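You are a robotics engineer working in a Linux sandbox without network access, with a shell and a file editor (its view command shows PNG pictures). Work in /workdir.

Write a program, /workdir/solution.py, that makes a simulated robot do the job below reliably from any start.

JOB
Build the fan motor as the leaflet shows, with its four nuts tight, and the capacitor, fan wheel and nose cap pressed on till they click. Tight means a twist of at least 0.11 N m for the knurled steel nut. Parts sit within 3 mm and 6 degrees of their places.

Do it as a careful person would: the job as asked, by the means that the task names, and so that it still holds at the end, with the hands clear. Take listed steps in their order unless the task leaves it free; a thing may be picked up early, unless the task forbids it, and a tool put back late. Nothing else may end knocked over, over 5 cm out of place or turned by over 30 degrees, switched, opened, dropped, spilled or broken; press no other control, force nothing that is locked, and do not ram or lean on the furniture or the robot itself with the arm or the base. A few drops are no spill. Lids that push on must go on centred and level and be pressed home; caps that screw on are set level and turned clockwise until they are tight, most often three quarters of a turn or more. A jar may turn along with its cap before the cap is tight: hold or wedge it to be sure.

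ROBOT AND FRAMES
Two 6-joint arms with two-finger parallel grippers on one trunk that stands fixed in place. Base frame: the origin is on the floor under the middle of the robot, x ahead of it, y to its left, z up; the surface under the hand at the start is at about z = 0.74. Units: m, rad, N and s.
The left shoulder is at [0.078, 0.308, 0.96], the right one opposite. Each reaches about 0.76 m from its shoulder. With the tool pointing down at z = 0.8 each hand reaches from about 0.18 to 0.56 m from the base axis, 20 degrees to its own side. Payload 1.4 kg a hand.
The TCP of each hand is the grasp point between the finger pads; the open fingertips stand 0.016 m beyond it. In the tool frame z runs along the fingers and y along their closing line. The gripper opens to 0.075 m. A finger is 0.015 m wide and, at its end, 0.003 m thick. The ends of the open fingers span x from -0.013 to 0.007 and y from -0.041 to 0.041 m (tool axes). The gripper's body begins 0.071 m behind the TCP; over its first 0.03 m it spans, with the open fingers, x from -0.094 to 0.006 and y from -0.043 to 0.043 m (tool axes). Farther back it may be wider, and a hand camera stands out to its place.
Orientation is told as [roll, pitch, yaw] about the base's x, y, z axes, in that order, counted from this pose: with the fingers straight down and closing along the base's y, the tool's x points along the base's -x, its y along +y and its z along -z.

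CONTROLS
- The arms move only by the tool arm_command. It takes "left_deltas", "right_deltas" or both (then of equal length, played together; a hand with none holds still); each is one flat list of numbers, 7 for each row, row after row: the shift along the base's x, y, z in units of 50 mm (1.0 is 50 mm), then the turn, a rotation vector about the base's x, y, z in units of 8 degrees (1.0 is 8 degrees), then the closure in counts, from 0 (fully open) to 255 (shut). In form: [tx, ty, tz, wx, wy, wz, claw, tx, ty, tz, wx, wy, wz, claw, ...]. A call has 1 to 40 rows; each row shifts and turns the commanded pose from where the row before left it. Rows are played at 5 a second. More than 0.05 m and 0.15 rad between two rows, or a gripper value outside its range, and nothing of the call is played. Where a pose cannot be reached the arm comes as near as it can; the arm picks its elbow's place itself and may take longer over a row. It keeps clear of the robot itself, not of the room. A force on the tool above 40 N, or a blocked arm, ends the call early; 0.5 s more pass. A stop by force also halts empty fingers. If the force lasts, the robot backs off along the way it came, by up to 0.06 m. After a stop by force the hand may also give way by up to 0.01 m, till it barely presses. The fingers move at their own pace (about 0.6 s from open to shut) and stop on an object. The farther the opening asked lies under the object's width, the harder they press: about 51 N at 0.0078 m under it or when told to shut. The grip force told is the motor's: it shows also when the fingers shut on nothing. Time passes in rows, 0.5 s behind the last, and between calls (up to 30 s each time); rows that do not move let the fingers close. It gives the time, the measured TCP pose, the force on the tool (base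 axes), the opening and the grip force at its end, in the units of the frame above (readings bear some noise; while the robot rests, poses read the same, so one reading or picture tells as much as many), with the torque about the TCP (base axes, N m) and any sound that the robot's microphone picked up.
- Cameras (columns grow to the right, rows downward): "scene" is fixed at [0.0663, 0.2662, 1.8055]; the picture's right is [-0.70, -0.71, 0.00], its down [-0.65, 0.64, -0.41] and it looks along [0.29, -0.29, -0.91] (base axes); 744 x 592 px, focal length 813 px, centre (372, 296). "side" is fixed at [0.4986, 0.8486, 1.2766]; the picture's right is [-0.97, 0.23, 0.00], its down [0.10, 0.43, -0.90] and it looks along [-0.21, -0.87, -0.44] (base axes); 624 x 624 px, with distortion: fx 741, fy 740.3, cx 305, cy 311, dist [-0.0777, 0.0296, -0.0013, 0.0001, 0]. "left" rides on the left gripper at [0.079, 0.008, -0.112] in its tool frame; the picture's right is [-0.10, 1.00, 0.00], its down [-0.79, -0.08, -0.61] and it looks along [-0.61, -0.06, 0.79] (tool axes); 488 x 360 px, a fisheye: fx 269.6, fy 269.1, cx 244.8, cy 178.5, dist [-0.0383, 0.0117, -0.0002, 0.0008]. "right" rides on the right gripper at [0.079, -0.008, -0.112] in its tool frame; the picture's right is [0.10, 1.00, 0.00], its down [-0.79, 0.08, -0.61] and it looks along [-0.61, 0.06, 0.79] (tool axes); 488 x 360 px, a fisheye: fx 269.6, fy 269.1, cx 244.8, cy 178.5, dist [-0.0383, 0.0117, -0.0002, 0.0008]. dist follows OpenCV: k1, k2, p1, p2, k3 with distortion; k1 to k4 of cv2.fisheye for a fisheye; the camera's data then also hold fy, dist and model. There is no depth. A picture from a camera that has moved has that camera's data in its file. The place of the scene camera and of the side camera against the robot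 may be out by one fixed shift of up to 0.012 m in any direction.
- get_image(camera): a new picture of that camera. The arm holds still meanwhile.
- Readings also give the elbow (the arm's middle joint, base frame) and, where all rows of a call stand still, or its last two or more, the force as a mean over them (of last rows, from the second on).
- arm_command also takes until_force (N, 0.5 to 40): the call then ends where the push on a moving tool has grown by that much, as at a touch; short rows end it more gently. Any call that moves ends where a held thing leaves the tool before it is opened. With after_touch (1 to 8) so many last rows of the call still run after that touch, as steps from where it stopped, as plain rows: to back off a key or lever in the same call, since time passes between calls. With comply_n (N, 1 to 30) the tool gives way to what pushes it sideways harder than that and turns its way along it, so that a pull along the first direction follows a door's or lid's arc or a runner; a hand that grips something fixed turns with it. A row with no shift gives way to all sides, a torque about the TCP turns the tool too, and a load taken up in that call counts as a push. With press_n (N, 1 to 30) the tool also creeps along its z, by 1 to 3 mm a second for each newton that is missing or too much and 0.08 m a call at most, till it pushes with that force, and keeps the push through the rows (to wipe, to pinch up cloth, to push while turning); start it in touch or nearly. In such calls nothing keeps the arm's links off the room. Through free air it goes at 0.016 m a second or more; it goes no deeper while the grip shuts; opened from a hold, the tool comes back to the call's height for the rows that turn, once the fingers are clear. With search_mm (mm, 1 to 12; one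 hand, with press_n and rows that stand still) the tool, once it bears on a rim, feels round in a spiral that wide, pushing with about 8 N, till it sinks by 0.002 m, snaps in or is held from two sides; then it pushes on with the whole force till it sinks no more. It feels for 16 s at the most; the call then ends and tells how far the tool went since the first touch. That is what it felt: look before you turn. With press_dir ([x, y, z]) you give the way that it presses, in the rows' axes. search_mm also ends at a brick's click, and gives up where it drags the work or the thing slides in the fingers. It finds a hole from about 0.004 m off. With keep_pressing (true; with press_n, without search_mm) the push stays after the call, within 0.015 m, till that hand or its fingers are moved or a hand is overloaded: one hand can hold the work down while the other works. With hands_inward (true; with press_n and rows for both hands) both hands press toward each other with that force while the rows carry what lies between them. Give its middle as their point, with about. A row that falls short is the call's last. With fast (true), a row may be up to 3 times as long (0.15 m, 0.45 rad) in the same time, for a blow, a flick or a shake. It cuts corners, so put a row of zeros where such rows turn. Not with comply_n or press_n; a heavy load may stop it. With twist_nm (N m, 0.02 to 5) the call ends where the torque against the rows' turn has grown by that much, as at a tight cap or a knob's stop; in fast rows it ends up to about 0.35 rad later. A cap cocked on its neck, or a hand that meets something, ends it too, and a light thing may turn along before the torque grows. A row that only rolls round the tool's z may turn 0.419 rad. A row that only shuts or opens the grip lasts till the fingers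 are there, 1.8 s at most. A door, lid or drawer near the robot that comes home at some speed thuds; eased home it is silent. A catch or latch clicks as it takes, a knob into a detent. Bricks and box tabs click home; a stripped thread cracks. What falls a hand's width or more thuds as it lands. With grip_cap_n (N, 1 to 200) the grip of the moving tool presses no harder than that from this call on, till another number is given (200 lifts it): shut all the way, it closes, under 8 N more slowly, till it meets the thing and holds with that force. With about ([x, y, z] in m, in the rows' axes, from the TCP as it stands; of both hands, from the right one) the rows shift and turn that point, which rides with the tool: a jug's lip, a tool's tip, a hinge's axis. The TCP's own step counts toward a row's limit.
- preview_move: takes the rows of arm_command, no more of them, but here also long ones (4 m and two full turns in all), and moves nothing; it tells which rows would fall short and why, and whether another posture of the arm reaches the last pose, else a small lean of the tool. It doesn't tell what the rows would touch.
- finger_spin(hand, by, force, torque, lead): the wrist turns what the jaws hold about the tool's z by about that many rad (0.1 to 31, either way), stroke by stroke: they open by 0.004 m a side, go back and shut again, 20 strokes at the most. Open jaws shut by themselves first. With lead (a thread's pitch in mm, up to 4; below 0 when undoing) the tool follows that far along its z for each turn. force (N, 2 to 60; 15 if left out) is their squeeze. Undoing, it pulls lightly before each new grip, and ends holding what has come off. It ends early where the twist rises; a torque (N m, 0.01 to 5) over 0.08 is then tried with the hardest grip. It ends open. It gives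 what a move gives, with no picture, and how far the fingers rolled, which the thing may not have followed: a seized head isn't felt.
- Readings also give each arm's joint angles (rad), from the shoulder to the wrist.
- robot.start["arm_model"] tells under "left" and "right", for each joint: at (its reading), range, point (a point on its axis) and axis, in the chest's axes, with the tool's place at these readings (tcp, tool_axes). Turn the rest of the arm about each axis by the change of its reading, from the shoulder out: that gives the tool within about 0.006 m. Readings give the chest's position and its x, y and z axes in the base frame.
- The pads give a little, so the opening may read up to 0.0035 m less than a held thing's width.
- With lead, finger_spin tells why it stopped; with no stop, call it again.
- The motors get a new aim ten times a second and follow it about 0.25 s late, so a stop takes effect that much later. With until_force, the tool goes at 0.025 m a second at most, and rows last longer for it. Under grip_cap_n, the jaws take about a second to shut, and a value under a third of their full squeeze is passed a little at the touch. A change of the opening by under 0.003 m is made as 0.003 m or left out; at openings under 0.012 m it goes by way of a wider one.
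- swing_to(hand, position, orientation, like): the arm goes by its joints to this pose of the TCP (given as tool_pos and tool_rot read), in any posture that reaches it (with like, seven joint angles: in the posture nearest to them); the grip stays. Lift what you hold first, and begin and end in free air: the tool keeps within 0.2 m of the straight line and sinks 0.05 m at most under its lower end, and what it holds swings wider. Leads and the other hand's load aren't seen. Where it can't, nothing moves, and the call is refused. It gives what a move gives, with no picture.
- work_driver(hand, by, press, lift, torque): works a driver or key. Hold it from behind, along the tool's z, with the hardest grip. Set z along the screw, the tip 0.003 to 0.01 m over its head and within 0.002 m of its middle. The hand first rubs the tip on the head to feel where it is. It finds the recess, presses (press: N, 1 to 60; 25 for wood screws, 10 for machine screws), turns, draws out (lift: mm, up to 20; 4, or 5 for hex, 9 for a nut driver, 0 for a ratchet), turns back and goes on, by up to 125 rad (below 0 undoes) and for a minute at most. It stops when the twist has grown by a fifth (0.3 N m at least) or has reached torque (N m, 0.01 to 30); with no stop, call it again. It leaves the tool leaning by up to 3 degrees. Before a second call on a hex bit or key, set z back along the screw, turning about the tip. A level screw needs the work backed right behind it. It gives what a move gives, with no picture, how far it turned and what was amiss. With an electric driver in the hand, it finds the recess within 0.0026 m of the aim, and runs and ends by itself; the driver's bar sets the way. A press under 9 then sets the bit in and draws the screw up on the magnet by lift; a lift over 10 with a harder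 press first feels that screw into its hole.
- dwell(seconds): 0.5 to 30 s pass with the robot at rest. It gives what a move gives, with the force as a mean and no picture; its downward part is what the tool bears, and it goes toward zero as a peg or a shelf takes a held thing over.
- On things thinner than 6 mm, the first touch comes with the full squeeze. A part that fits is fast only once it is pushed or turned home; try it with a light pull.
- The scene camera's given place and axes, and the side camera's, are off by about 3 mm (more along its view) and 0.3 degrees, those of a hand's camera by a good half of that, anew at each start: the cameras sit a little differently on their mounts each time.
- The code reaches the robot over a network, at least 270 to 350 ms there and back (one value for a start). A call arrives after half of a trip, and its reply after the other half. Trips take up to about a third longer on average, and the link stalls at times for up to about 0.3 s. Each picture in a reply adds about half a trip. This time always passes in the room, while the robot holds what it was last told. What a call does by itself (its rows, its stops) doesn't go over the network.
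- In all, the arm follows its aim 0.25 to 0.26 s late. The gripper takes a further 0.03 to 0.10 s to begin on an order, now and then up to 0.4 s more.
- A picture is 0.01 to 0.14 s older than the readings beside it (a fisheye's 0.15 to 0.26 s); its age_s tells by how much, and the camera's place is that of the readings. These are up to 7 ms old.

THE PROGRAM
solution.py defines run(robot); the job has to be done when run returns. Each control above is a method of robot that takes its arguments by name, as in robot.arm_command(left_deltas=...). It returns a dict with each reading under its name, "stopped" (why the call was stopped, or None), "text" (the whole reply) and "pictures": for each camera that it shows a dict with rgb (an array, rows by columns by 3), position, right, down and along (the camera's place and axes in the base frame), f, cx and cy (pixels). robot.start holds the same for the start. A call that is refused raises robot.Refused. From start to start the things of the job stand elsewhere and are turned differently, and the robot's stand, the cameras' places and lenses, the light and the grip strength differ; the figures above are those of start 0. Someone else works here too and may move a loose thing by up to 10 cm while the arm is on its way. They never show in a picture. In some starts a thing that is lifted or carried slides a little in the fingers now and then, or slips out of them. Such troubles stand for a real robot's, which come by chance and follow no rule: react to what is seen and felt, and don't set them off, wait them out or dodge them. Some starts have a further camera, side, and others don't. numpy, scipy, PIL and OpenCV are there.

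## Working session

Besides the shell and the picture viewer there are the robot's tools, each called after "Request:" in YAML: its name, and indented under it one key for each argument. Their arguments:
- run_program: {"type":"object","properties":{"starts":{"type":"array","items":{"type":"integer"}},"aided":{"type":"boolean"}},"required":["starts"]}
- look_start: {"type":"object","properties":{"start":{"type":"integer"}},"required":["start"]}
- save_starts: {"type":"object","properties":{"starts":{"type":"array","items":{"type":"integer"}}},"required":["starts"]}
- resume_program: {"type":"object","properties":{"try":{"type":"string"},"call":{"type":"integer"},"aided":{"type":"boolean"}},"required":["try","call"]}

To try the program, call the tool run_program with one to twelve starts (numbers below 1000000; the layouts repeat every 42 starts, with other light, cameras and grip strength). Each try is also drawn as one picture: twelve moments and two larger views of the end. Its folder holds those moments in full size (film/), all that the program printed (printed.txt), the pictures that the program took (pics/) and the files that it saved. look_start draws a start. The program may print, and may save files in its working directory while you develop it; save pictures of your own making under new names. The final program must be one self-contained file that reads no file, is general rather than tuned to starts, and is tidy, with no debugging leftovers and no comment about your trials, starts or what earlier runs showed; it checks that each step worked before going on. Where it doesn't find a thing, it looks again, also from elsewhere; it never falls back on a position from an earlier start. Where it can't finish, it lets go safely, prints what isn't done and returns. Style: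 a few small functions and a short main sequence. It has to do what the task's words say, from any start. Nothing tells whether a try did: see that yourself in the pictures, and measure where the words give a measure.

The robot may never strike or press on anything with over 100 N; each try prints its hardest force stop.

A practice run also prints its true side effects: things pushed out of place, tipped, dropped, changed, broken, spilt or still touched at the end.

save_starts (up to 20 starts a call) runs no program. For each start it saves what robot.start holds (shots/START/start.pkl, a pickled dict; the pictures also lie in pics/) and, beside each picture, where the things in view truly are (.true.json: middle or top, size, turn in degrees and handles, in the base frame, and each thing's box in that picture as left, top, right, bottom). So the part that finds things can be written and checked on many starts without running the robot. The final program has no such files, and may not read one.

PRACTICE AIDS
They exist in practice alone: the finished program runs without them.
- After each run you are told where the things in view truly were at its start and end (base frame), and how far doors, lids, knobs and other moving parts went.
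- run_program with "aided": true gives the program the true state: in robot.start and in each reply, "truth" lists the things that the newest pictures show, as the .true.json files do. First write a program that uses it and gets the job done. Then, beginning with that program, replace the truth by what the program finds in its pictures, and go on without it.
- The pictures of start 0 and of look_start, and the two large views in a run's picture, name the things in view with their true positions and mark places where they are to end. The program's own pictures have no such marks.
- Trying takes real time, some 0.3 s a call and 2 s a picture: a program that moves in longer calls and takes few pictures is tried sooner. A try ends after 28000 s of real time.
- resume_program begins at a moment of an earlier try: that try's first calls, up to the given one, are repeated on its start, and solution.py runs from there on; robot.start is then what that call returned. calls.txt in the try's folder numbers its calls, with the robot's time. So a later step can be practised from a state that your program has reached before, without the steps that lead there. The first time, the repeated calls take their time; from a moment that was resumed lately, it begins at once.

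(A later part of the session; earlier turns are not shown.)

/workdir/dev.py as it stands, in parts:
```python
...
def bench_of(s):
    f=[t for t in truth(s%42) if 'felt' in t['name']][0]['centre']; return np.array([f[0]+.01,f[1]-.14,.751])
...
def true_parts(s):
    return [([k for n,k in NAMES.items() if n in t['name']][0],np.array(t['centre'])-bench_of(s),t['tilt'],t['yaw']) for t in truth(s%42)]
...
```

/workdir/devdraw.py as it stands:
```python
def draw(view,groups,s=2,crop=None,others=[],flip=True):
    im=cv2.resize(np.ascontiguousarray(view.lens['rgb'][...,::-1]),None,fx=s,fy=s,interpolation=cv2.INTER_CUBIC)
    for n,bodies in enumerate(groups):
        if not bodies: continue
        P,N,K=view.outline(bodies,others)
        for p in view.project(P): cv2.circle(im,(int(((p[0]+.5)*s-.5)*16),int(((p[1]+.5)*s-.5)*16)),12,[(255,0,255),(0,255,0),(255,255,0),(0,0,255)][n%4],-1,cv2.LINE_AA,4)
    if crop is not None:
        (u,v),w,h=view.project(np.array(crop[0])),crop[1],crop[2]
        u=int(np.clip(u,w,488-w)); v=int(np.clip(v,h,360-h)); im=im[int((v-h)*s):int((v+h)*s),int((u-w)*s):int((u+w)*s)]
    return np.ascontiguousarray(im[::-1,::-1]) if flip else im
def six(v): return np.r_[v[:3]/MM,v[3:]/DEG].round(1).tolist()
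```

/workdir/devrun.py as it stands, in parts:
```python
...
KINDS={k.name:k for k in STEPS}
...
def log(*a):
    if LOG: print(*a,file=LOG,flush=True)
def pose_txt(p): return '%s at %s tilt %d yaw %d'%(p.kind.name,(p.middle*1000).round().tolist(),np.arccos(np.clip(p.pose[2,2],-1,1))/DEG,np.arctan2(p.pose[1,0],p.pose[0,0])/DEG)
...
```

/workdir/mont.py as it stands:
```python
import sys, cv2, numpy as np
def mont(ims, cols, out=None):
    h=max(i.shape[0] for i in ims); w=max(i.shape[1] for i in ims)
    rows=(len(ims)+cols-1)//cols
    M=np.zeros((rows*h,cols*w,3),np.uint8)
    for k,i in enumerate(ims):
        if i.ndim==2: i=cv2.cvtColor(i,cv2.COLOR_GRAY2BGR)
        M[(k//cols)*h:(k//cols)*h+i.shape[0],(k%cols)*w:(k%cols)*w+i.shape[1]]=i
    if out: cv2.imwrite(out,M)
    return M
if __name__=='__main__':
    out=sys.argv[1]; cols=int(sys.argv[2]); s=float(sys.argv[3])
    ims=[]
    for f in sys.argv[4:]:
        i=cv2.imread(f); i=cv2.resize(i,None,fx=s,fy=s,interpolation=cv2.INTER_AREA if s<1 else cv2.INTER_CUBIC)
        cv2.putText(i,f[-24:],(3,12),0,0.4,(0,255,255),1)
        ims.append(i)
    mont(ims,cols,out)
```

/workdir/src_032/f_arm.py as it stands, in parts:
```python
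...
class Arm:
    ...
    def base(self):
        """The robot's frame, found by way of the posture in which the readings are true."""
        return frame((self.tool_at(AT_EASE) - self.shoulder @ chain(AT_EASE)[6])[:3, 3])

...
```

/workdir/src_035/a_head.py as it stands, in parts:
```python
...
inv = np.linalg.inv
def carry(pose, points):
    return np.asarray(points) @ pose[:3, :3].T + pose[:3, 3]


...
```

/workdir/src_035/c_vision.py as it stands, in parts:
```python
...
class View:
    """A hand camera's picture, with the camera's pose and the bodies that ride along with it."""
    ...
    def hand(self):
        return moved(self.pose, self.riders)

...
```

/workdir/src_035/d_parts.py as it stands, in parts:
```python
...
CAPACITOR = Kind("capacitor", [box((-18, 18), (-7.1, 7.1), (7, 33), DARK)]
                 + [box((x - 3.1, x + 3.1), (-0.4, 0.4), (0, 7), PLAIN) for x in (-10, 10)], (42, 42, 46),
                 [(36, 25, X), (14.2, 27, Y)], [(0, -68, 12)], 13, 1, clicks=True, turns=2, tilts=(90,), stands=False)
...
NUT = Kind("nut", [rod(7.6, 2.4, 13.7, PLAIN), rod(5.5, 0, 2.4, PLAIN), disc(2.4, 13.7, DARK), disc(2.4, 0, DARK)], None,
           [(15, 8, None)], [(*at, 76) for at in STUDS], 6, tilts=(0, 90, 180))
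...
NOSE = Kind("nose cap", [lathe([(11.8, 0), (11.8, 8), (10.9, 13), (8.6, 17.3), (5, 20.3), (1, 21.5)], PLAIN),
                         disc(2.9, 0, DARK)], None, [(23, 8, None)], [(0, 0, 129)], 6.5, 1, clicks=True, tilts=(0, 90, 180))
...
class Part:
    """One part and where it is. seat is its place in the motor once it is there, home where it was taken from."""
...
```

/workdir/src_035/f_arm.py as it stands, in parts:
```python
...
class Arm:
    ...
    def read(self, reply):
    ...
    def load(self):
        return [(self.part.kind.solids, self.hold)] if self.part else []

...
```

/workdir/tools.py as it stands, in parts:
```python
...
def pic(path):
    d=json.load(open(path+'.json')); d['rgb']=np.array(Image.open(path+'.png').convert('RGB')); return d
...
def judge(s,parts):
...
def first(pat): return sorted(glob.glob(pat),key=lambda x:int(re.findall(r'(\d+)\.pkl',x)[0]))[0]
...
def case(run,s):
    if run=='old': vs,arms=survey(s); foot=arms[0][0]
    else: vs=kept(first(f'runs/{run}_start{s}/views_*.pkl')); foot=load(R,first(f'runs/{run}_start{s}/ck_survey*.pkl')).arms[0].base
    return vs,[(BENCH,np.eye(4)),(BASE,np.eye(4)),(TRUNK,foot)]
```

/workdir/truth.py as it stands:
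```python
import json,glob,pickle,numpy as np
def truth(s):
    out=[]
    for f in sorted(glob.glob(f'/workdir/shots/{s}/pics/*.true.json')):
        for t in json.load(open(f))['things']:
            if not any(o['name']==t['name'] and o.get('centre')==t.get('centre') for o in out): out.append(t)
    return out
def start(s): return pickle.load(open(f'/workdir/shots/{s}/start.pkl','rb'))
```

```bash
cd /workdir && for s in 175 186 204 226 292; do echo "#### $s"; grep -m1 "found capac" runs/035_start$s/log.txt; sed -n "/===== 01/,/===== 02/p" runs/035_start$s/log.txt | grep -vE "^( +File|    [a-z]|Traceback|CHECK|   cross|   motor)" | sed -E 's/\.0([],])/\1/g' | cut -c1-200 | head -22; done; python3 -c "
from dev import *
for s in (175,186,204,226,292):
    print(s,s%42,bench_of(s),[(p.round(4)*1000,t,y) for k,p,t,y in true_parts(s) if k is CAPACITOR])
"
```

```text
#### 175
  found capacitor at [-194.0, 5.0, 7.0] tilt 89 yaw -106 q 0.53
===== 01capacitor
MOVE mat 16.9 capacitor at [-194, 5, 7] tilt 89 yaw -106 right head -16 lean -20 q [0.6, 0.5, 0.7, 0.6, 0.3, 0.9] -> right head -45 lean -19 q [0.5, 1.1, -0.4, 1, 0.4, 1.2] capacitor at [30, 100, 7] t
   look q 0.54 n 168 [-0.3, 1.3, 0.4, 0.2, 0.2, -0.1]
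  refit capacitor q 0.28 n 78 [-0.4, -0.3, 0, 0, 0.1, -0.4]
TROUBLE the capacitor is not where it was call 56
   look q 0.56 n 815 [-0.2, -0.5, 0.4, 0.1, -0.2, 0]
   look q 0.55 n 613 [0.8, -1, -0.6, -0.1, 0.1, -0.3]
  ends capacitor 0.45 31.5 | 0.41 23.6
  again capacitor at [-194, 5, 7] tilt 90 yaw -107 q 0.45
MOVE mat 16.9 capacitor at [-194, 5, 7] tilt 90 yaw -107 right head -17 lean -20 q [0.6, 0.5, 0.7, 0.6, 0.3, 0.9] -> right head -45 lean -20 q [0.5, 1.1, -0.4, 1, 0.4, 1.2] capacitor at [30, 100, 7] t
   look q 0.54 n 170 [0.2, -0.4, -0, -0.1, 0, -0.3]
  refit capacitor q 0.22 n 84 [-0.2, -0, -0, 0.2, -0.5, 0.5]
TROUBLE the capacitor is not where it was call 65
   look q 0.55 n 815 [-0.2, -0.1, 0.3, 0.1, -0.2, 0.1]
   look q 0.55 n 614 [0.5, -1.1, -0.7, -0.2, 0.2, -0.3]
  ends capacitor 0.45 30.5 | 0.38 20.5
  again capacitor at [-194, 5, 7] tilt 90 yaw -106 q 0.46
MOVE mat 16.9 capacitor at [-194, 5, 7] tilt 90 yaw -106 right head -16 lean -20 q [0.6, 0.5, 0.7, 0.6, 0.3, 0.9] -> right head -45 lean -20 q [0.5, 1.1, -0.4, 1, 0.4, 1.2] capacitor at [30, 100, 7] t
   look q 0.52 n 170 [0.1, -0.1, 0.1, -0, 0, -0.2]
  refit capacitor q 0.24 n 82 [-0.4, -0.4, 0, -0.2, 0, -0.4]
TROUBLE the capacitor is not where it was call 74
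   look q 0.56 n 807 [-0.2, 0.1, 0.4, 0.1, -0.2, 0.1]
#### 186
  found capacitor at [-203.0, -5.0, 2.0] tilt 52 yaw 90 q 0.64
===== 01capacitor
MOVE mat 19.1 capacitor at [-203, -5, 2] tilt 52 yaw 90 right head 0 lean 5 q [1, 0.3, 0.8, 0.3, -0, 1] -> right head 90 lean -32 q [1, 0.8, 0.3, 0.9, -0.2, -0.4] capacitor at [-150, -80, 7] tilt 90 y
   look q 0.29 n 410 [0.6, 0.8, -0.6, 0, 0, -0.1]
  refit capacitor q 0.00 n 80 [0.4, 0, 0, 0, -0, -0.1]
TROUBLE the capacitor is not where it was call 60
REFUSED swing_to it found no way there; nothing moved
   look q 0.55 n 785 [-1, -0.4, 0.4, 0.2, 0.1, -0.1]
   look q 0.54 n 553 [0.5, -0.2, -0.5, 0.2, -0, -0.4]
  ends capacitor 0.59 29.9 | 0.42 24.2
  again capacitor at [-203, -5, 1] tilt 51 yaw 89 q 0.59
MOVE mat 19.9 capacitor at [-203, -5, 1] tilt 51 yaw 89 right head 0 lean 5 q [1, 0.3, 0.8, 0.3, -0, 1.1] -> right head 90 lean -33 q [1.1, 0.8, 0.3, 1, -0.2, -0.4] capacitor at [-150, -80, 7] tilt 90
REFUSED swing_to it found no way there; nothing moved
TROUBLE the right arm fell short call 69
REFUSED swing_to it found no way there; nothing moved
   look q 0.54 n 804 [-0.8, -0, 0.3, 0.2, -0, 0]
   look q 0.55 n 550 [0.5, -0.6, -0.4, 0, -0, -0.4]
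  ends capacitor 0.60 31.1 | 0.42 25.1
  again capacitor at [-203, -5, 1] tilt 51 yaw 89 q 0.57
MOVE mat 19.8 capacitor at [-203, -5, 1] tilt 51 yaw 89 right head 0 lean 5 q [1, 0.3, 0.8, 0.4, -0, 1.1] -> right head 90 lean -33 q [1.1, 0.8, 0.3, 1, -0.2, -0.4] capacitor at [-150, -80, 7] tilt 90
   look q 0.30 n 401 [0.6, -0, -0.5, -0, -0, -0.1]
  refit capacitor q 0.00 n 75 [-0.1, 0, -0, -0, -0, 0.1]
TROUBLE the capacitor is not where it was call 78
#### 204
  found capacitor at [-207.0, -56.0, -2.0] tilt 87 yaw -88 q 0.43
===== 01capacitor
MOVE mat 17.4 capacitor at [-207, -56, -2] tilt 87 yaw -88 right head 1 lean 20 q [0.5, 0.3, 0.9, -0, -0.1, 0.5] -> right head 0 lean 22 q [0.7, 0.9, -0.1, 0.5, -0.3, 0.7] capacitor at [-90, 120, 7] t
   look q 0.44 n 495 [0.9, 0.7, 0.1, 0.1, 0.1, 0]
  refit capacitor q 0.19 n 65 [3.4, -0.1, 0, -0.7, 0.1, 0.7]
TROUBLE the capacitor is not where it was call 58
   look q 0.57 n 575 [-0.9, 0.6, -0.4, 0.1, 0, 0.1]
   look q 0.53 n 691 [1.1, -0.3, -0.3, 0.1, 0, -0.2]
  ends capacitor 0.30 11.1 | 0.39 9.6
  ends capacitor 0.23 3.2 | 0.29 4.5
  again capacitor at [-14, -421, 1] tilt 102 yaw -8 q 0.32
TROUBLE no hand can take the capacitor to its place call 64
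   look q 0.53 n 422 [-1.5, -2.8, 1, -0.2, 0.1, 0.1]
   look q 0.60 n 198 [1.2, 2.6, -0.4, 0.2, 0, 0.1]
  ends capacitor 0.13 0.2 | 0.33 7.4
  again capacitor at [-41, -152, 7] tilt 90 yaw 0 q 0.31
TROUBLE no hand can take the capacitor to its place call 70
   look q 0.55 n 756 [0.4, -0.8, -0.3, -0.3, 0, 0.1]
   look q 0.58 n 930 [-0.1, -0.7, -0, 0, 0.1, -0.1]
  ends capacitor 0.30 6.4 | 0.34 5.2
  ends capacitor 0.41 9.5 | 0.26 5.1
  ends capacitor 0.27 6.6 | 0.21 2.8
  again capacitor at [-209, -92, 1] tilt 62 yaw 89 q 0.43
#### 226
  found capacitor at [-209.0, 129.0, 1.0] tilt 108 yaw 89 q 0.54
===== 01capacitor
MOVE mat 17.4 capacitor at [-209, 129, 1] tilt 108 yaw 89 left head 0 lean -10 q [-0.9, 0.5, 0.7, 0.5, -0.2, -0.9] -> left head -45 lean -28 q [-0.7, 1, -0.2, 1.2, 0, 0.2] capacitor at [-70, 180, 7] t
   look q 0.33 n 279 [0.1, -0.7, -0.7, -0.1, 0, -0.1]
  refit capacitor q 0.00 n 91 [0.1, 0, 0, 0, -0, -0.1]
TROUBLE the capacitor is not where it was call 56
   look q 0.55 n 355 [-0.3, 0.5, 1.3, 0.3, -0.4, 0.1]
   look q 0.61 n 681 [-0.9, 0.9, 0.5, -0.1, -0.2, -0.2]
  ends capacitor 0.51 39.9 | 0.52 33.9
  again capacitor at [-208, 128, 1] tilt 115 yaw -90 q 0.50
MOVE mat 19.0 capacitor at [-208, 128, 1] tilt 115 yaw -90 left head 0 lean -5 q [-1, 0.4, 0.7, 0.4, -0.1, -0.9] -> left head 44 lean -30 q [0, 1, -0.1, 1, -0.4, -0.6] capacitor at [10, 280, 7] tilt 9
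   look q 0.36 n 286 [-0.2, -0.1, -0.3, -0.1, -0.1, -0]
  refit capacitor q 0.00 n 98 [0.2, 0.5, 0, -0, 0, 0.1]
TROUBLE the capacitor is not where it was call 67
   look q 0.59 n 349 [-0.5, 0.7, 0.9, 0.2, -0.2, 0.1]
   look q 0.62 n 677 [-0.2, 0.6, 0.4, -0, -0.1, -0.1]
  ends capacitor 0.48 36.3 | 0.53 35.8
  again capacitor at [-208, 128, 2] tilt 111 yaw -90 q 0.47
MOVE mat 18.0 capacitor at [-208, 128, 2] tilt 111 yaw -90 left head 0 lean -5 q [-1, 0.4, 0.7, 0.4, -0.1, -0.9] -> left head -45 lean -26 q [-0.7, 1, -0.2, 1.1, 0, 0.2] capacitor at [-70, 180, 7] til
   look q 0.36 n 291 [0.3, 0.1, -0.6, -0.1, 0, 0]
  refit capacitor q 0.00 n 92 [-0.3, -0.4, -0, 0, -0, -0.7]
TROUBLE the capacitor is not where it was call 78
   look q 0.56 n 346 [-0.3, 0.7, 0.8, 0.2, -0.1, -0]
#### 292
  found capacitor at [-206.0, 1.0, 3.0] tilt 110 yaw -75 q 0.51
===== 01capacitor
MOVE mat 19.0 capacitor at [-206, 1, 3] tilt 110 yaw -75 right head 14 lean -10 q [0.8, 0.6, 0.5, 0.6, 0, 0.5] -> right head -45 lean -30 q [-0, 0.8, 0.3, 0.9, 0.3, 0.6] capacitor at [-110, -120, 7] t
   look q 0.51 n 225 [-0.8, -0.5, 0, -0.2, 0.3, -0.1]
  refit capacitor q 0.28 n 91 [-0.5, 0.7, 0, 0.9, 0.7, 2.3]
TROUBLE the capacitor is not where it was call 56
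   look q 0.51 n 810 [0.5, -0.2, 0.2, 0, -0.3, 0.2]
   look q 0.47 n 568 [0.7, -1, -0.6, -0, 0.1, -0.1]
  ends capacitor 0.46 34.4 | 0.30 12.9
  again capacitor at [-206, 1, 2] tilt 117 yaw -74 q 0.47
MOVE mat 22.8 capacitor at [-206, 1, 2] tilt 117 yaw -74 right head 15 lean -10 q [0.7, 0.5, 0.6, 0.6, 0.1, 0.4] -> right head -45 lean -17 q [0.3, 0.6, 0.4, 0.6, 0.2, 1] capacitor at [-110, -40, 11] 
   look q 0.52 n 217 [-0.5, 0.2, 0.2, -0.1, 0.1, -0.2]
  refit capacitor q 0.29 n 95 [-0.1, 1, 0, 0, -0.7, 1.8]
TROUBLE the capacitor is not where it was call 65
   look q 0.51 n 805 [-0.1, -0, -0.1, 0, -0.2, 0.2]
   look q 0.47 n 576 [0.8, -0.6, -0.5, 0, 0, -0.1]
  ends capacitor 0.47 35.9 | 0.31 13.9
  again capacitor at [-206, 1, 2] tilt 118 yaw -75 q 0.47
MOVE mat 20.8 capacitor at [-206, 1, 2] tilt 118 yaw -75 right head 14 lean -15 q [0.7, 0.6, 0.5, 0.7, 0.1, 0.4] -> right head -45 lean -23 q [-0, 0.7, 0.4, 0.8, 0.3, 0.7] capacitor at [-110, -120, 11
   look q 0.55 n 222 [-0.2, 0.2, 0.1, -0, 0.1, -0.1]
  refit capacitor q 0.30 n 95 [-0.5, 1.1, 0, 0.1, 0.3, 1.6]
  ends capacitor 0.28 10.8 | 0.18 0.3
   settle [0.2, 0.3, 0.4] lead [ 0.   0.1  0.2 -0.4  0.2 -0.2]
175 7 [ 0.389 -0.11   0.751] [(array([-191.,    4.,    7.]), 90, 174.0)]
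186 18 [ 0.389 -0.06   0.751] [(array([-201.,   -5.,    5.]), 127, -180.0)]
204 36 [ 0.539 -0.11   0.751] [(array([-204.,  -56.,    4.]), 119, -179.0)]
226 16 [ 0.389 -0.06   0.751] [(array([-206.,  128.,    3.]), 116, 180.0)]
292 40 [ 0.439 -0.11   0.751] [(array([-204.,    2.,    4.]), 113, -180.0)]
```

```bash
cd /workdir && python3 -c "
import cv2,numpy as np
ims=[cv2.imread('runs/035_start%d/s_01capacitor.jpg'%s)[:200] for s in (175,186,204,226,292)]
cv2.imwrite('v/a.jpg',np.vstack(ims))"
```

```text
(no output)
```

View /workdir/v/a.jpg

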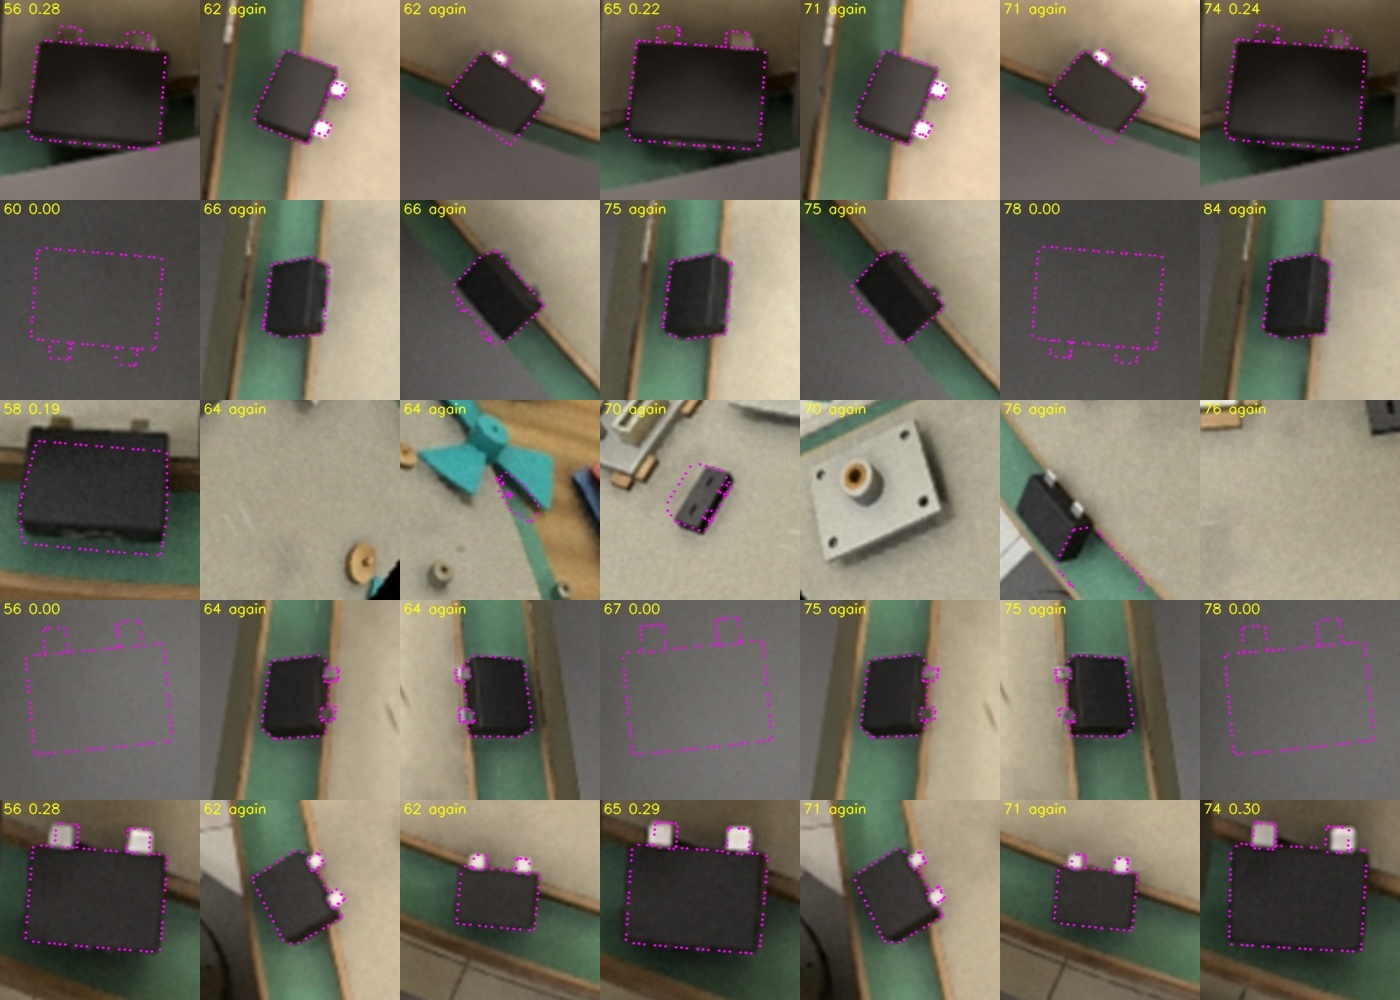

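```bash
cd /workdir && ls runs/035_start186/pics | head -30 | tr '\n' ' '; sed -n 50,72p runs/035_start186/calls.txt | cut -c1-220
```

```text
000_left.json 000_left.png 000_right.json 000_right.png 000_scene.json 000_scene.png 000_side.json 000_side.png 008_left.json 008_left.png 010_left.json 010_left.png 013_left.json 013_left.png 015_left.json 015_left.png 020_right.json 020_right.png 022_right.json 022_right.png 025_right.json 025_right.png 027_right.json 027_right.png 030_right.json 030_right.png 032_right.json 032_right.png 035_right.json 035_right.png 50 135.7 s arm_command
51 137.2 s arm_command
52 137.5 s get_image
53 139.1 s swing_to
54 140.3 s arm_command
55 142.0 s arm_command
56 142.3 s get_image
57 158.3 s arm_command
58 159.6 s arm_command
59 164.0 s arm_command
60 164.3 s get_image
61 165.8 s swing_to
62 171.2 s arm_command
63 171.5 s get_image
64 174.6 s arm_command
65 174.9 s get_image
66 194.2 s arm_command
67 197.7 s arm_command
68 199.0 s swing_to
69 204.1 s arm_command
70 204.4 s get_image
71 207.4 s arm_command
72 207.7 s get_image
```

```bash
cd /workdir && cat >> tools.py <<'E'
def pic_of(run,s,call):
    d=f'runs/{run}_start{s}'; calls=[int(l.split()[0]) for l in open(d+'/calls.txt') if 'get_image' in l]
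    fs=sorted([f[:-4] for f in glob.glob(d+'/pics/*.png') if not os.path.basename(f).startswith('000')],key=lambda f:int(os.path.basename(f).split('_')[0]))
    k=max(i for i,c in enumerate(calls) if c<=call); return fs[k+len(fs)-len(calls)]
def shots(run,s):
    out=[]
    with open(f'runs/{run}_start{s}/poses.pkl','rb') as f:
        while True:
            try: out.append(pickle.load(f))
            except EOFError: return out
def shot(run,s,call,k=-1):
    n,text,pose,rid,name,pp,motor=[x for x in shots(run,s) if x[0]==call][k]
    return View(pic(pic_of(run,s,call)),pose,[(s_,r) for (s_,_),r in zip(hand(.0752),rid)]),Part(KINDS[name],pp),motor
def ck_before(run,s,call):
    c=[(int(m[2]),m[1]) for m in re.finditer(r'CHECKPOINT (\S+) call (\d+)',open(f'runs/{run}_start{s}/log.txt').read()) if int(m[2])<=call and m[1]!='fail']
    return load(R,f'runs/{run}_start{s}/ck_{max(c)[1]}.pkl')
def sheet(items,cols=3,name='v/a.jpg',s=1):
    ims=[]
    for it in items:
        im,t=it if isinstance(it[0],np.ndarray) else (cv2.imread(pic_of(*it)+'.png')[::-1,::-1],'%d:%d'%it[1:])
        im=np.ascontiguousarray(cv2.resize(im,None,fx=s,fy=s,interpolation=cv2.INTER_CUBIC)); cv2.putText(im,t,(3,14),0,.5,(0,255,255),1,cv2.LINE_AA); ims.append(im)
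    h,w=max(i.shape[0] for i in ims),max(i.shape[1] for i in ims); M=np.zeros(((len(ims)+cols-1)//cols*h,cols*w,3),np.uint8)
    for k,i in enumerate(ims): M[k//cols*h:k//cols*h+i.shape[0],k%cols*w:k%cols*w+i.shape[1]]=i
    cv2.imwrite(name,M)
E
python3 -c "
from dev import *
sheet([('035',186,60),('035',226,56),('035',175,56),('035',204,58),('035',292,56),('035',186,63)])
for s,c in (186,60),(226,56),(175,56),(292,56):
    v,p,m=shot('035',s,c); cell=ck_before('035',s,c); print(s,(inv(cell.arms[1].base)@v.pose)[:3,3].round(3),carry(inv(cell.arms[1].base),p.middle).round(3), cell.arms[0].base[:3,3].round(4),cell.arms[1].base[:3,3].round(4),-bench_of(s))
"
```

```text
186 [ 0.097 -0.076  0.922] [ 0.188 -0.065  0.753] [-0.3893  0.0602 -0.7518] [-0.3904  0.0596 -0.7512] [-0.389  0.06  -0.751]
226 [0.136 0.079 0.921] [0.181 0.07  0.753] [-0.3896  0.062  -0.7499] [-0.3897  0.0588 -0.7515] [-0.389  0.06  -0.751]
175 [ 0.152 -0.1    0.936] [ 0.196 -0.104  0.758] [-0.3899  0.1104 -0.7515] [-0.3895  0.1087 -0.7509] [-0.389  0.11  -0.751]
292 [ 0.172 -0.125  0.92 ] [ 0.232 -0.112  0.753] [-0.4381  0.11   -0.7512] [-0.4382  0.1129 -0.7503] [-0.439  0.11  -0.751]
```

View /workdir/v/a.jpg

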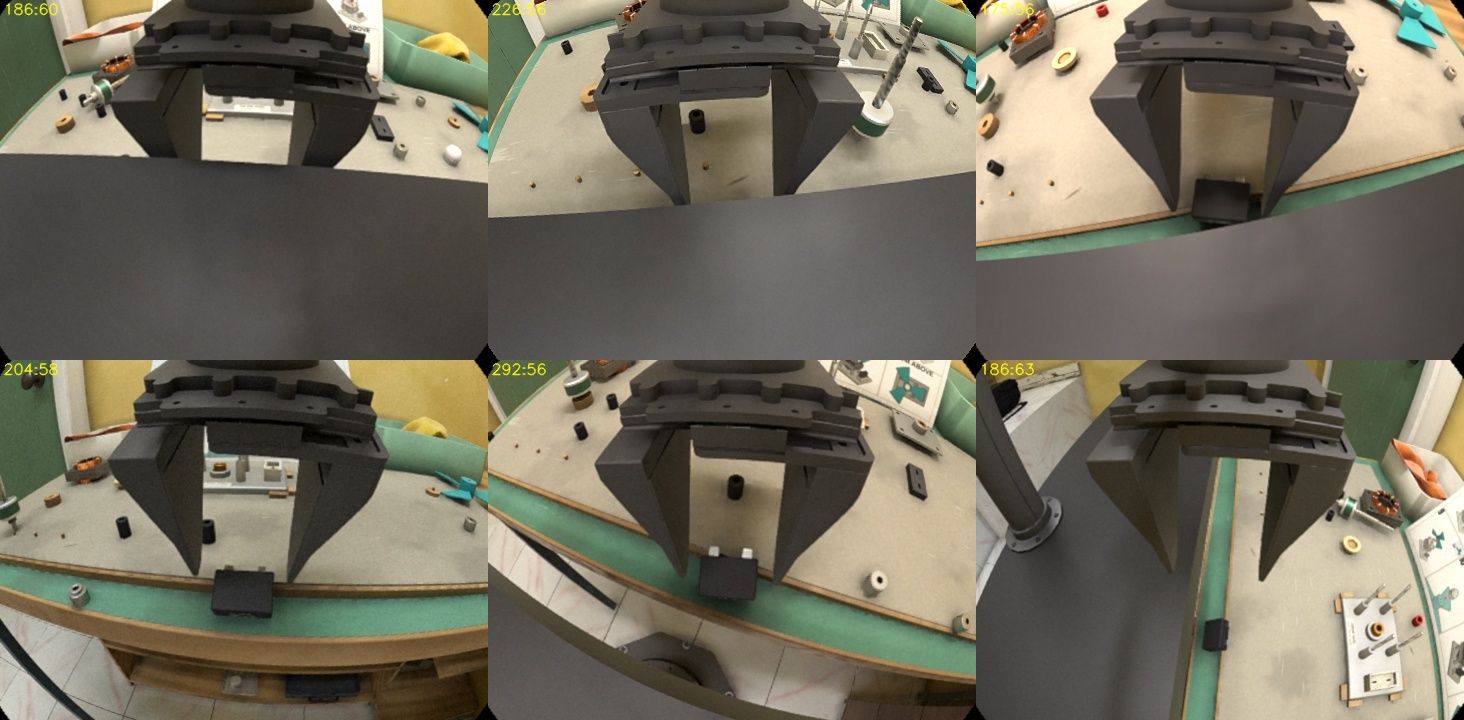

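```bash
cd /workdir && cat > t53.py <<'E'
from dev import *
for s in (156,175,186,204,226,292,337,403,451,630):
    cell=load(R,first(f'runs/035_start{s}/ck_survey*.pkl'))
    print(s,s%42,judge(s,cell.parts))
    print('    ',[(np.round(p[:3]*1000).astype(int).tolist(),t) for k,p,t,y in true_parts(s) if k is NUT], [pose_txt(p)+' %.2f'%p.quality for p in cell.parts if p.kind is NOSE or p.kind is NUT and p.quality<.5])
E
python3 t53.py; for s in 337 156; do echo "#### $s"; sed -n "/===== 1[12]/,/===== 13/p" runs/035_start$s/log.txt | grep -E "^(MOVE|  refit|TROUBLE|  again|====)" | sed -E 's/\.0([],])/\1/g; s/ q \[[^]]*\]//g' | cut -c1-150 | head -24; done
```

```text
156 30 bush: 57 capa: 39 ring: 65 core: 61 roto: 54 coll: 60 slee: 60 58 53 50 plat: 50 nut: 50 48(1mm,0/180) 42(1mm,0/180) 33(3mm,90/90) whee: 54 cap: 38
     [([-223, -33, -4], 180), ([-221, -205, -4], 180), ([-68, -441, -4], 90), ([-150, -341, 7], 0)] ['nut at [-223.0, -33.0, -3.0] tilt 0 yaw 0 0.48', 'nut at [-220.0, -205.0, -3.0] tilt 0 yaw 0 0.42', 'nut at [-69.0, -439.0, -4.0] tilt 90 yaw 46 0.34', 'nose cap at [-144.0, -395.0, 13.0] tilt 0 yaw 0 0.38']
175 7 bush: 54 capa: 53 ring: 64 core: 61 roto: 55 coll: 67 slee: 67 65 60 58 plat: 51 nut: 60 58 56 31(112mm,89/0) whee: 49 cap: 49
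     [([-101, -148, 7], 0), ([-222, -198, -4], 180), ([-165, -291, 7], 0), ([-97, -313, 7], 0)] ['nose cap at [-45.0, -444.0, 3.0] tilt 0 yaw 0 0.49', 'nut at [-188.0, -399.0, -3.0] tilt 89 yaw -173 0.32']
186 18 bush: 61 capa: 63(7mm,52/127) ring: 59 core: 55 roto: 40 coll: 59 slee: 60 60 55 55 plat: 54 nut:- 54 53 50 whee: 44 cap: 46
     [([-84, -165, 7], 0), ([-172, -405, 7], 0), ([46, -256, 7], 0), ([-133, -424, -4], 90)] ['nose cap at [-80.0, -247.0, 13.0] tilt 0 yaw 0 0.47']
204 36 bush: 65 capa: 42(7mm,87/119) ring: 66 core: 63 roto: 56 coll: 68 slee: 64 60 55 54 plat: 46 nut: 46(1mm,179/0) 45 41(3mm,0/0) 35(316mm,89/180) whee: 51 cap: 46
     [([-221, 68, -4], 180), ([-193, -437, -4], 180), ([-98, -437, -4], 0), ([-98, -305, 7], 0)] ['nut at [-97.0, -306.0, 6.0] tilt 179 yaw 0 0.47', 'nut at [-221.0, 68.0, -6.0] tilt 179 yaw 0 0.45', 'nut at [-98.0, -440.0, -3.0] tilt 0 yaw 0 0.41', 'nut at [-188.0, 383.0, -4.0] tilt 89 yaw 115 0.36', 'nose cap at [-145.0, -413.0, 3.0] tilt 0 yaw 0 0.47']
226 16 bush: 66 capa: 53 ring: 66 core: 64 roto: 65 coll: 72 slee: 70 67 65 60 plat: 48 nut: 64 63 58 51 whee: 52 cap: 51
     [([-93, -156, 7], 0), ([-205, -363, -4], 0), ([-99, -288, 7], 0), ([-144, -356, 7], 0)] ['nose cap at [-101.0, -422.0, 2.0] tilt 0 yaw 0 0.52']
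292 40 bush: 66 capa: 50 ring: 67 core: 65 roto:- coll: 70 slee: 66 58 58 53 plat: 53 nut: 59 52 51 47(1mm,179/0) whee: 50 cap: 44
     [([-178, -102, 7], 0), ([-187, -207, 7], 0), ([-156, -398, 7], 0), ([-74, -404, 7], 0)] ['nut at [-73.0, -403.0, 5.0] tilt 179 yaw 0 0.48', 'nose cap at [-122.0, -315.0, 13.0] tilt 0 yaw 0 0.44']
337 1 bush: 52 capa: 50 ring: 66 core: 64 roto: 56 coll: 57 slee: 59 55 50 33 plat: 51 nut: 64 56 56 52 whee: 48 cap: 47
     [([-172, -121, 7], 0), ([-205, -234, -4], 0), ([-151, -324, 7], 0), ([-150, -296, 7], 0)] ['nose cap at [-136.0, -397.0, 13.0] tilt 0 yaw 0 0.47']
403 25 bush: 59 capa: 43 ring: 65 core: 63 roto: 56 coll: 64 slee: 63 55 51 51 plat: 48 nut: 53 49 47 32(42mm,89/0) whee: 63 cap: 39
     [([-107, -157, 7], 0), ([-205, -357, -4], 0), ([-148, -395, 7], 0), ([-71, -424, -4], 90)] ['nut at [-149.0, -393.0, 8.0] tilt 0 yaw 0 0.50', 'nut at [-107.0, -157.0, 7.0] tilt 0 yaw 0 0.48', 'nut at [-187.0, -400.0, -3.0] tilt 89 yaw 80 0.32', 'nose cap at [-114.0, -331.0, 13.0] tilt 0 yaw 0 0.40']
451 31 bush: 49 capa: 65 ring: 59 core: 59 roto: 56 coll: 58 slee: 57 56 51 46 plat: 46 nut: 51 49 39(6mm,90/90) 38(3mm,89/90) whee: 49 cap: 36
     [([-204, 36, -4], 90), ([-213, -303, -4], 90), ([-116, -311, 7], 0), ([-42, -251, 7], 0)] ['nut at [-42.0, -251.0, 8.0] tilt 0 yaw 0 0.49', 'nut at [-203.0, 43.0, -3.0] tilt 90 yaw 179 0.40', 'nut at [-215.0, -302.0, -3.0] tilt 89 yaw -92 0.38', 'nose cap at [-158.0, -369.0, 13.0] tilt 0 yaw 0 0.36']
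630 0 bush: 67 capa: 67 ring: 67 core: 64 roto: 64 coll: 66 slee: 70 69 62 61 plat: 57 nut: 61 57 55(1mm,179/0) 53(0mm,179/0) whee: 59 cap: 46
     [([0, -153, 7], 0), ([-101, -182, 7], 0), ([-100, -267, 7], 0), ([-94, -313, 7], 0)] ['nose cap at [-136.0, -394.0, 13.0] tilt 0 yaw 0 0.47']
#### 337
===== 11nut
MOVE mat 18.6 nut at [-205, -234, -3] tilt 0 yaw 0 right head 0 lean -20 -> right head 60 lean -20 nut at [50, -160, 8] tilt 0 yaw 60
  refit nut q 0.87 n 42 [-0, -0.2, -0, 0, -0, -0.2]
  refit nut q 0.00 n 49 [0.1, -0.1, 0, -0, -0, 0]
TROUBLE the nut is not where it was call 430
  again nut at [-205, -234, -3] tilt 0 yaw 0 q 0.67
MOVE mat 19.2 nut at [-205, -234, -3] tilt 0 yaw 0 right head 0 lean -20 -> right head 60 lean -20 nut at [50, -160, 8] tilt 0 yaw 60
  refit nut q 0.82 n 43 [0.1, -0.1, -0, 0, -0, -0.2]
  refit nut q 0.00 n 49 [0.1, 0.1, 0, -0, 0, 0]
TROUBLE the nut is not where it was call 441
  again nut at [-205, -234, -3] tilt 0 yaw 0 q 0.66
MOVE mat 18.9 nut at [-205, -234, -3] tilt 0 yaw 0 right head 0 lean -20 -> right head 60 lean -20 nut at [50, -160, 8] tilt 0 yaw 60
  refit nut q 0.78 n 42 [-0.2, -0.1, -0, 0, -0, 0.1]
  refit nut q 0.00 n 49 [0.1, 0.1, 0, -0, 0, -0]
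TROUBLE the nut is not where it was call 452
  again nut at [-205, -234, -3] tilt 0 yaw 0 q 0.69
MOVE mat 18.8 nut at [-205, -234, -3] tilt 0 yaw 0 right head 0 lean -20 -> right head 60 lean -20 nut at [50, -160, 8] tilt 0 yaw 60
  refit nut q 0.84 n 42 [0.1, -0.3, -0, 0, -0, -0.4]
  refit nut q 0.00 n 48 [-0, -0.1, -0, 0, 0, -0]
TROUBLE the nut is not where it was call 463
  again nut at [-205, -234, -3] tilt 0 yaw 0 q 0.62
MOVE mat 19.6 nut at [-205, -234, -3] tilt 0 yaw 0 right head 0 lean -20 -> right head 60 lean -20 nut at [50, -160, 8] tilt 0 yaw 60
  refit nut q 0.80 n 42 [-0.1, -0.2, -0, 0, -0, 0.3]
  refit nut q 0.00 n 50 [0, 0, 0, -0, 0, -0]
#### 156
===== 11nut
MOVE seat 4.4 nut at [-151, -339, 8] tilt 0 yaw 0 right head -75 lean 15 -> right head -14 lean 15 
  refit nut q 0.46 n 46 [0.8, -0.6, -0, -0, -0, 0.1]
  refit nut q 0.46 n 51 [-0.1, -0.2, -0, -0, -0, -0]
  refit nut q 0.50 n 39 [0.2, -0.4, 0.6, 2.3, 0.6, 0]
===== 12nut
MOVE mat 13.1 nut at [-223, -33, -3] tilt 0 yaw 0 right head 0 lean -20 -> right head 60 lean -19 nut at [50, -160, 8] tilt 0 yaw 60
  refit nut q 0.00 n 42 [0.1, -0.1, -0, 0, -0, 0]
TROUBLE the nut is not where it was call 596
  again nut at [-222, -34, -6] tilt 179 yaw 0 q 0.48
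MOVE mat 36.9 nut at [-222, -34, -6] tilt 179 yaw 0 right head 0 lean -25 -> right head 90 lean 44 nut at [-150, 80, 9] tilt 110 yaw 89
  refit nut q 0.44 n 54 [-0.8, -0.1, 0, 0, -0, -0.1]
  refit nut q 0.00 n 66 [-0.1, -0, -0, 0, -0, 0]
TROUBLE the nut is not where it was call 612
  again nut at [-222, -34, -5] tilt 179 yaw 0 q 0.47
MOVE mat 37.2 nut at [-222, -34, -5] tilt 179 yaw 0 right head 0 lean -25 -> right head 90 lean 44 nut at [-150, 80, 9] tilt 110 yaw 89
  refit nut q 0.52 n 55 [-0.7, 0.5, -0, -0, -0, -0.1]
  refit nut q 0.00 n 68 [-0.2, 0.2, -0, -0, -0, 0]
TROUBLE the nut is not where it was call 627
  again nut at [-222, -34, -5] tilt 179 yaw 0 q 0.46
MOVE mat 37.2 nut at [-222, -34, -5] tilt 179 yaw 0 right head 0 lean -25 -> right head 90 lean 44 nut at [-150, 80, 9] tilt 110 yaw 89
  refit nut q 0.42 n 53 [-1, -0.2, 0, 0, -0, 0]
  refit nut q 0.00 n 67 [0, -0, -0, 0, 0, 0]
TROUBLE the nut is not where it was call 642
```

```bash
cd /workdir && sed -n "/===== 11/,/TROUBLE/p" runs/035_start451/log.txt | grep -vE "^(   cross|   motor|   look|   settle)" | sed -E 's/\.0([],])/\1/g' | cut -c1-190 | head -60; sed -n "/===== 10/,/===== 11/p" runs/035_start451/log.txt | grep -vE "^(   cross|   look|   settle)" | sed -E 's/\.0([],])/\1/g' | cut -c1-190 | tail -12
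```

```text
===== 11nut
MOVE seat 3.7 nut at [-117, -310, 8] tilt 0 yaw 0 right head -15 lean 15 q [-0.3, 0.5, 0.4, 0.3, 0, -0.1] -> right head -14 lean 14 q [0.3, 1, -0.7, 1, -0.1, 0.6] 
  refit nut q 0.46 n 48 [-0.3, -1, -0, 0, -0, -0]
  ends nut 0.38 12.5 | 0.32 12.0
  refit nut q 0.37 n 54 [0, -0.4, -0, -0, 0, -0.2]
  ends nut 0.31 9.2 | 0.26 7.0
  gap 13.5 force 51.2
  refit nut q 0.40 n 37 [0, -0, 0.2, -0, -0, 0]
  hold off plan [0.8, -0, 0.3, 0, -0.3, 0.2]
  watch firm 0.43 n 36 [0.1, -0.1, 0.2, -0, -0, 0] slid 0.65 [2.2, -0.6, -1.4, 1.3, 4.8, -0.5]
  watch firm 0.57 n 41 [-0, -0.1, -0, -0, -0, -0] slid 0.57 [0.9, -0.2, -0.6, -0.2, -0.9, 0.2]
  watch firm 0.47 n 41 [0, 0, -0, 0, -0, -0] slid 0.43 [0, 0.1, -0.2, 0.1, 0.6, 0]
  hover [0. 0.] [0.4, -0.2, 7.5, -0, -0.1, -0.1]
  nut down [1.5, 0.1, 3.5, -0, -0.3, -0] [ 0.5 -1.2  4.8]
  watch firm 0.36 n 41 [0.1, -0, 0.1, 0, 0.1, -0] slid 0.41 [1, -0.3, -0.5, 0.5, 2, -0]
  far 0.32 [2.8, -0.7, -0.3, -2.3, -8.7, -0.8]
  nut rubbed [1.5, -0.1, 4.1, 0.1, -0.3, 0.1] [5.9 2.8 7.5]
  watch firm 0.35 n 40 [-0, 0, -0.1, -0, 0.1, 0] slid 0.44 [0.3, -0, -0.6, 0.9, 3.6, 0.1]
  far 0.36 [0.3, -0.1, -1, 0.9, 3.6, 0]
  watch firm 0.31 n 39 [0, 0, 0, 0, 0.1, 0] slid 0.37 [0.5, -0.1, -0.4, 0.7, 2.8, 0.1]
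  far 0.30 [5.9, -1.5, -3.3, -2.4, -8.5, -0.8]
  hover [-1.  0.] [-5.1, -0.1, 9.4, -0.1, 0.9, -0.1]
  nut down [0.6, -0.7, 7.2, 0, -0.4, -0] [6.8 4.1 6.7]
  watch firm 0.40 n 40 [-0, 0.1, -0.1, -0, 0.1, 0] slid 0.49 [-0.2, 0.1, -0.1, 0.7, 2.7, -0.3]
  nut rubbed [-0.5, 2.7, 7.7, 0, -0.5, -0.4] [6.6 3.5 6.5]
  watch firm 0.43 n 40 [-0, 0.1, -0.1, -0, 0, 0] slid 0.49 [0.5, -0.1, -0.9, 0.3, 1.5, 0.2]
  watch firm 0.40 n 39 [-0, -0, -0.1, 0, 0.1, 0] slid 0.49 [0.3, -0.1, -0.6, 0.5, 2.2, 0.2]
  hover [1. 0.] [-1.6, 0.9, 8.1, 0.1, 0.2, 0.3]
  nut down [1.1, 1.2, 5.9, 0.2, -0.5, 0.4] [3.8 6.4 7.3]
  watch firm 0.38 n 40 [0, 0, 0, 0, 0.1, 0] slid 0.43 [-0.5, 0.2, 0.3, 1.1, 4.8, 0]
  far 0.36 [-2.4, 0.5, 0.9, 1.4, 6.4, 0.3]
  nut rubbed [0.2, 3.1, 6.6, 0.3, -0.8, 1] [3.9 5.9 8.1]
  watch firm 0.38 n 39 [-0, -0, -0, 0, 0.1, 0] slid 0.45 [-0.1, 0, 0, 0.8, 3.6, -0.1]
  watch firm 0.37 n 39 [-0, 0, -0.1, 0, 0.1, -0] slid 0.41 [-0.3, 0.1, 0, 0.6, 2.7, -0.2]
  far 0.35 [1.8, -0.4, -0.6, -1.9, -7.4, -0.6]
  hover [0. 0.] [-0.1, -1.8, 8, -0.4, -0, -0.1]
  nut down [-0.3, -1.3, 6.8, -0.7, -0.2, -0.1] [ 4.9  1.4 10.2]
  watch firm 0.40 n 40 [-0, 0.1, -0.1, 0, 0.1, -0] slid 0.45 [-0.4, 0.1, 0.1, 0.9, 3.7, -0.4]
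  nut rubbed [0, -2, 7.6, -1.1, -0.4, -0.8] [ 4.8  2.6 10.1]
  watch firm 0.41 n 38 [-0, 0, -0, 0, 0.1, -0] slid 0.45 [-0.3, 0.1, 0.1, 0.7, 2.7, -0.4]
  watch firm 0.38 n 38 [-0, 0, -0, 0, 0.1, 0] slid 0.43 [-1.1, 0.3, 0.7, -1, -4.4, -0.1]
  hover [0.  0.8] [-1, -0.1, 7.9, -0.2, 0.1, 0.1]
  nut down [-0.8, -0.6, 6.3, -0.2, -0.1, 0.1] [-5.8 -2.1  8.9]
  watch firm 0.34 n 38 [-0, 0, -0, -0, 0.1, 0] slid 0.36 [-0.6, 0.2, 0, -0.5, -2.5, -0.8]
  far 0.35 [-2, 0.4, 0.5, 1.2, 6.2, 0]
  nut rubbed [-0.1, 0.3, 7.2, -0.1, -0.1, -0] [ 1.7  1.8 11.4]
  watch firm 0.40 n 38 [-0, -0, -0.1, 0, 0.1, 0] slid 0.44 [-0, 0, -0.3, 0.7, 3.6, -0]
  watch firm 0.40 n 38 [-0, -0, -0, 0, 0.2, 0] slid 0.43 [0, 0, -0.1, 0.5, 2.8, 0]
  hover [ 0.  -0.8] [-0.2, -0.7, 7.8, 0, 0.3, -0.2]
  nut down [-0.6, 0.2, 6.1, 0.2, -0.2, -0] [-11.2  -2.9   6.1]
  watch firm 0.37 n 38 [0, -0, 0.1, 0, 0.1, 0] slid 0.40 [-0, -0, 0.2, 0.5, 2.7, 0.1]
  far 0.36 [2.4, -0.4, -0.7, -1.3, -7.3, -0]
  nut rubbed [-0.2, -0.5, 7.3, 0.1, -0.2, 0.2] [ 2.7  1.5 10.8]
  watch firm 0.40 n 39 [-0, 0, -0.1, 0, 0.1, 0] slid 0.39 [0.1, 0.1, -0.3, 0.3, 2.1, 0.2]
  watch firm 0.35 n 40 [-0, -0, -0, 0, 0.1, 0] slid 0.42 [-0.1, 0, -0, 0.5, 2.6, -0.3]
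  far 0.35 [2, -0.3, -0.1, -1.5, -8.8, -0.1]
  hover [-2.  0.] [1.1, 0.4, 8.4, 0.1, -0.6, 0.1]
  nut down [1.4, -0.5, 6.3, 0, -0.5, 0.2] [-8.2 -3.   7.1]
  watch firm 0.37 n 40 [0, -0, 0, -0, 0.1, 0] slid 0.44 [-0.5, 0.1, 0.2, 0.6, 3.9, -0.1]
  far 0.35 [-2.5, 0.4, 0.7, 1.1, 6.6, -0]
  sink to 23.9 [-0.5, -0.1, 24.4, -0, -0.3, 0.1] [2.3 0.8 1.5]
  sink to 18.4 [0.9, -0.1, 20.5, 0.1, -0.4, -0] [-0.3 -0.2  1.2]
  sink to 13.4 [1.4, -0.3, 14.8, 0.1, -0.2, -0.1] [-4.8 -2.6 -0.5]
  sink to 8.4 [0.9, -0.5, 10.3, 0, -0.1, -0.1] [-0.7 -0.1  0.3]
  sink to 3.4 [0.5, 0.4, 4.6, 0.1, -0.2, 0] [-6.  -1.8  0.4]
  sink to 1.0 [0.3, 0.2, 1.7, 0.1, -0.1, 0] [-5.8 -3.   0.3]
   motor q 0.42 n 693 [0, 0.1, -0, 0, 0, -0] [-0.5, -0.7, -0, 0, 0, 0.4]
  watch firm 0.45 n 269 [-0.1, 0.1, -0.1, -0.1, -0.3, -0.1] slid 0.44 [-0.3, 0, 0.1, -0.1, -0.2, -0.2]
   motor q 0.42 n 832 [-0, 0.1, -0, 0, -0, -0] [-0.5, -0.6, -0, 0, 0, 0.4]
  seated q 0.38 n 259 lift 0.1 [-0, -0.2, 0.1, 0, -0.3, 0] [0.38, 0.13, 0.08, 0.07, 0.09, 0.1, 0.12, 0.26, 0.25, 0.27]
CHECKPOINT 10plate call 494 t 1028.1 real 1912 cpu 221
===== 11nut
```

View /workdir/runs/035_start451/s_10plate.jpg

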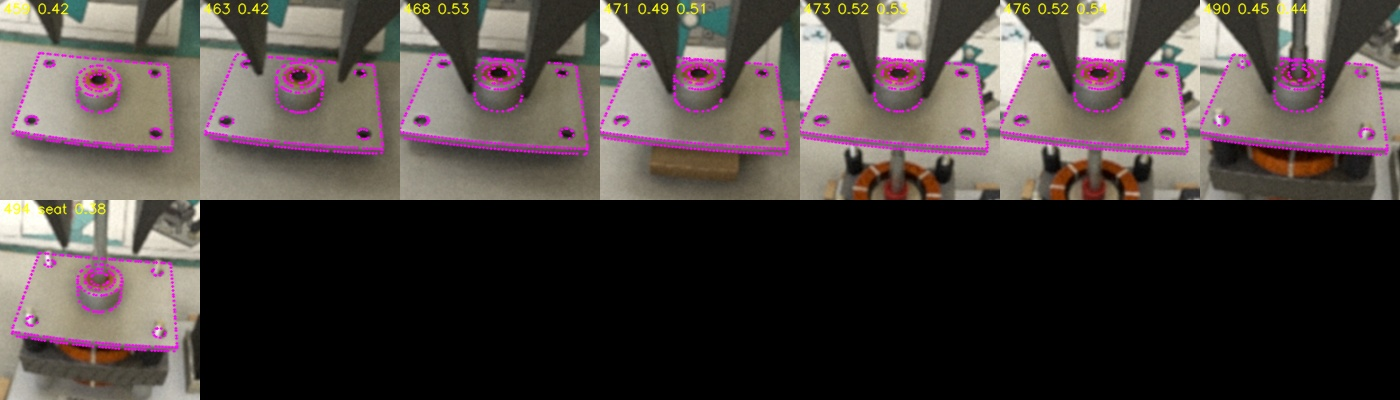

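```bash
cd /workdir && cat >> tools.py <<'E'
def closeups(run,s,lo,hi,r=45,sc=3.3,cols=5,name='v/a.jpg',both=False,step=1):
    items=[]
    for k,x in enumerate([x for x in shots(run,s) if lo<=x[0]<=hi][::step]):
        n,text,pose,rid,nm,pp,motor=x; v=View(pic(pic_of(run,s,n)),pose,[(s_,r_) for (s_,_),r_ in zip(hand(.0752),rid)]); p=Part(KINDS[nm],pp)
        if both: items.append((draw(v,[],sc,(p.middle,r,r)),'%d'%n))
        items.append((draw(v,[[p.body]],sc,(p.middle,r,r)),'%d %s'%(n,text)))
    sheet(items,cols,name)
E
python3 -c "
from dev import *
closeups('035',451,495,545,r=35,sc=3.3,cols=6,both=True)"
```

```text
(no output)
```

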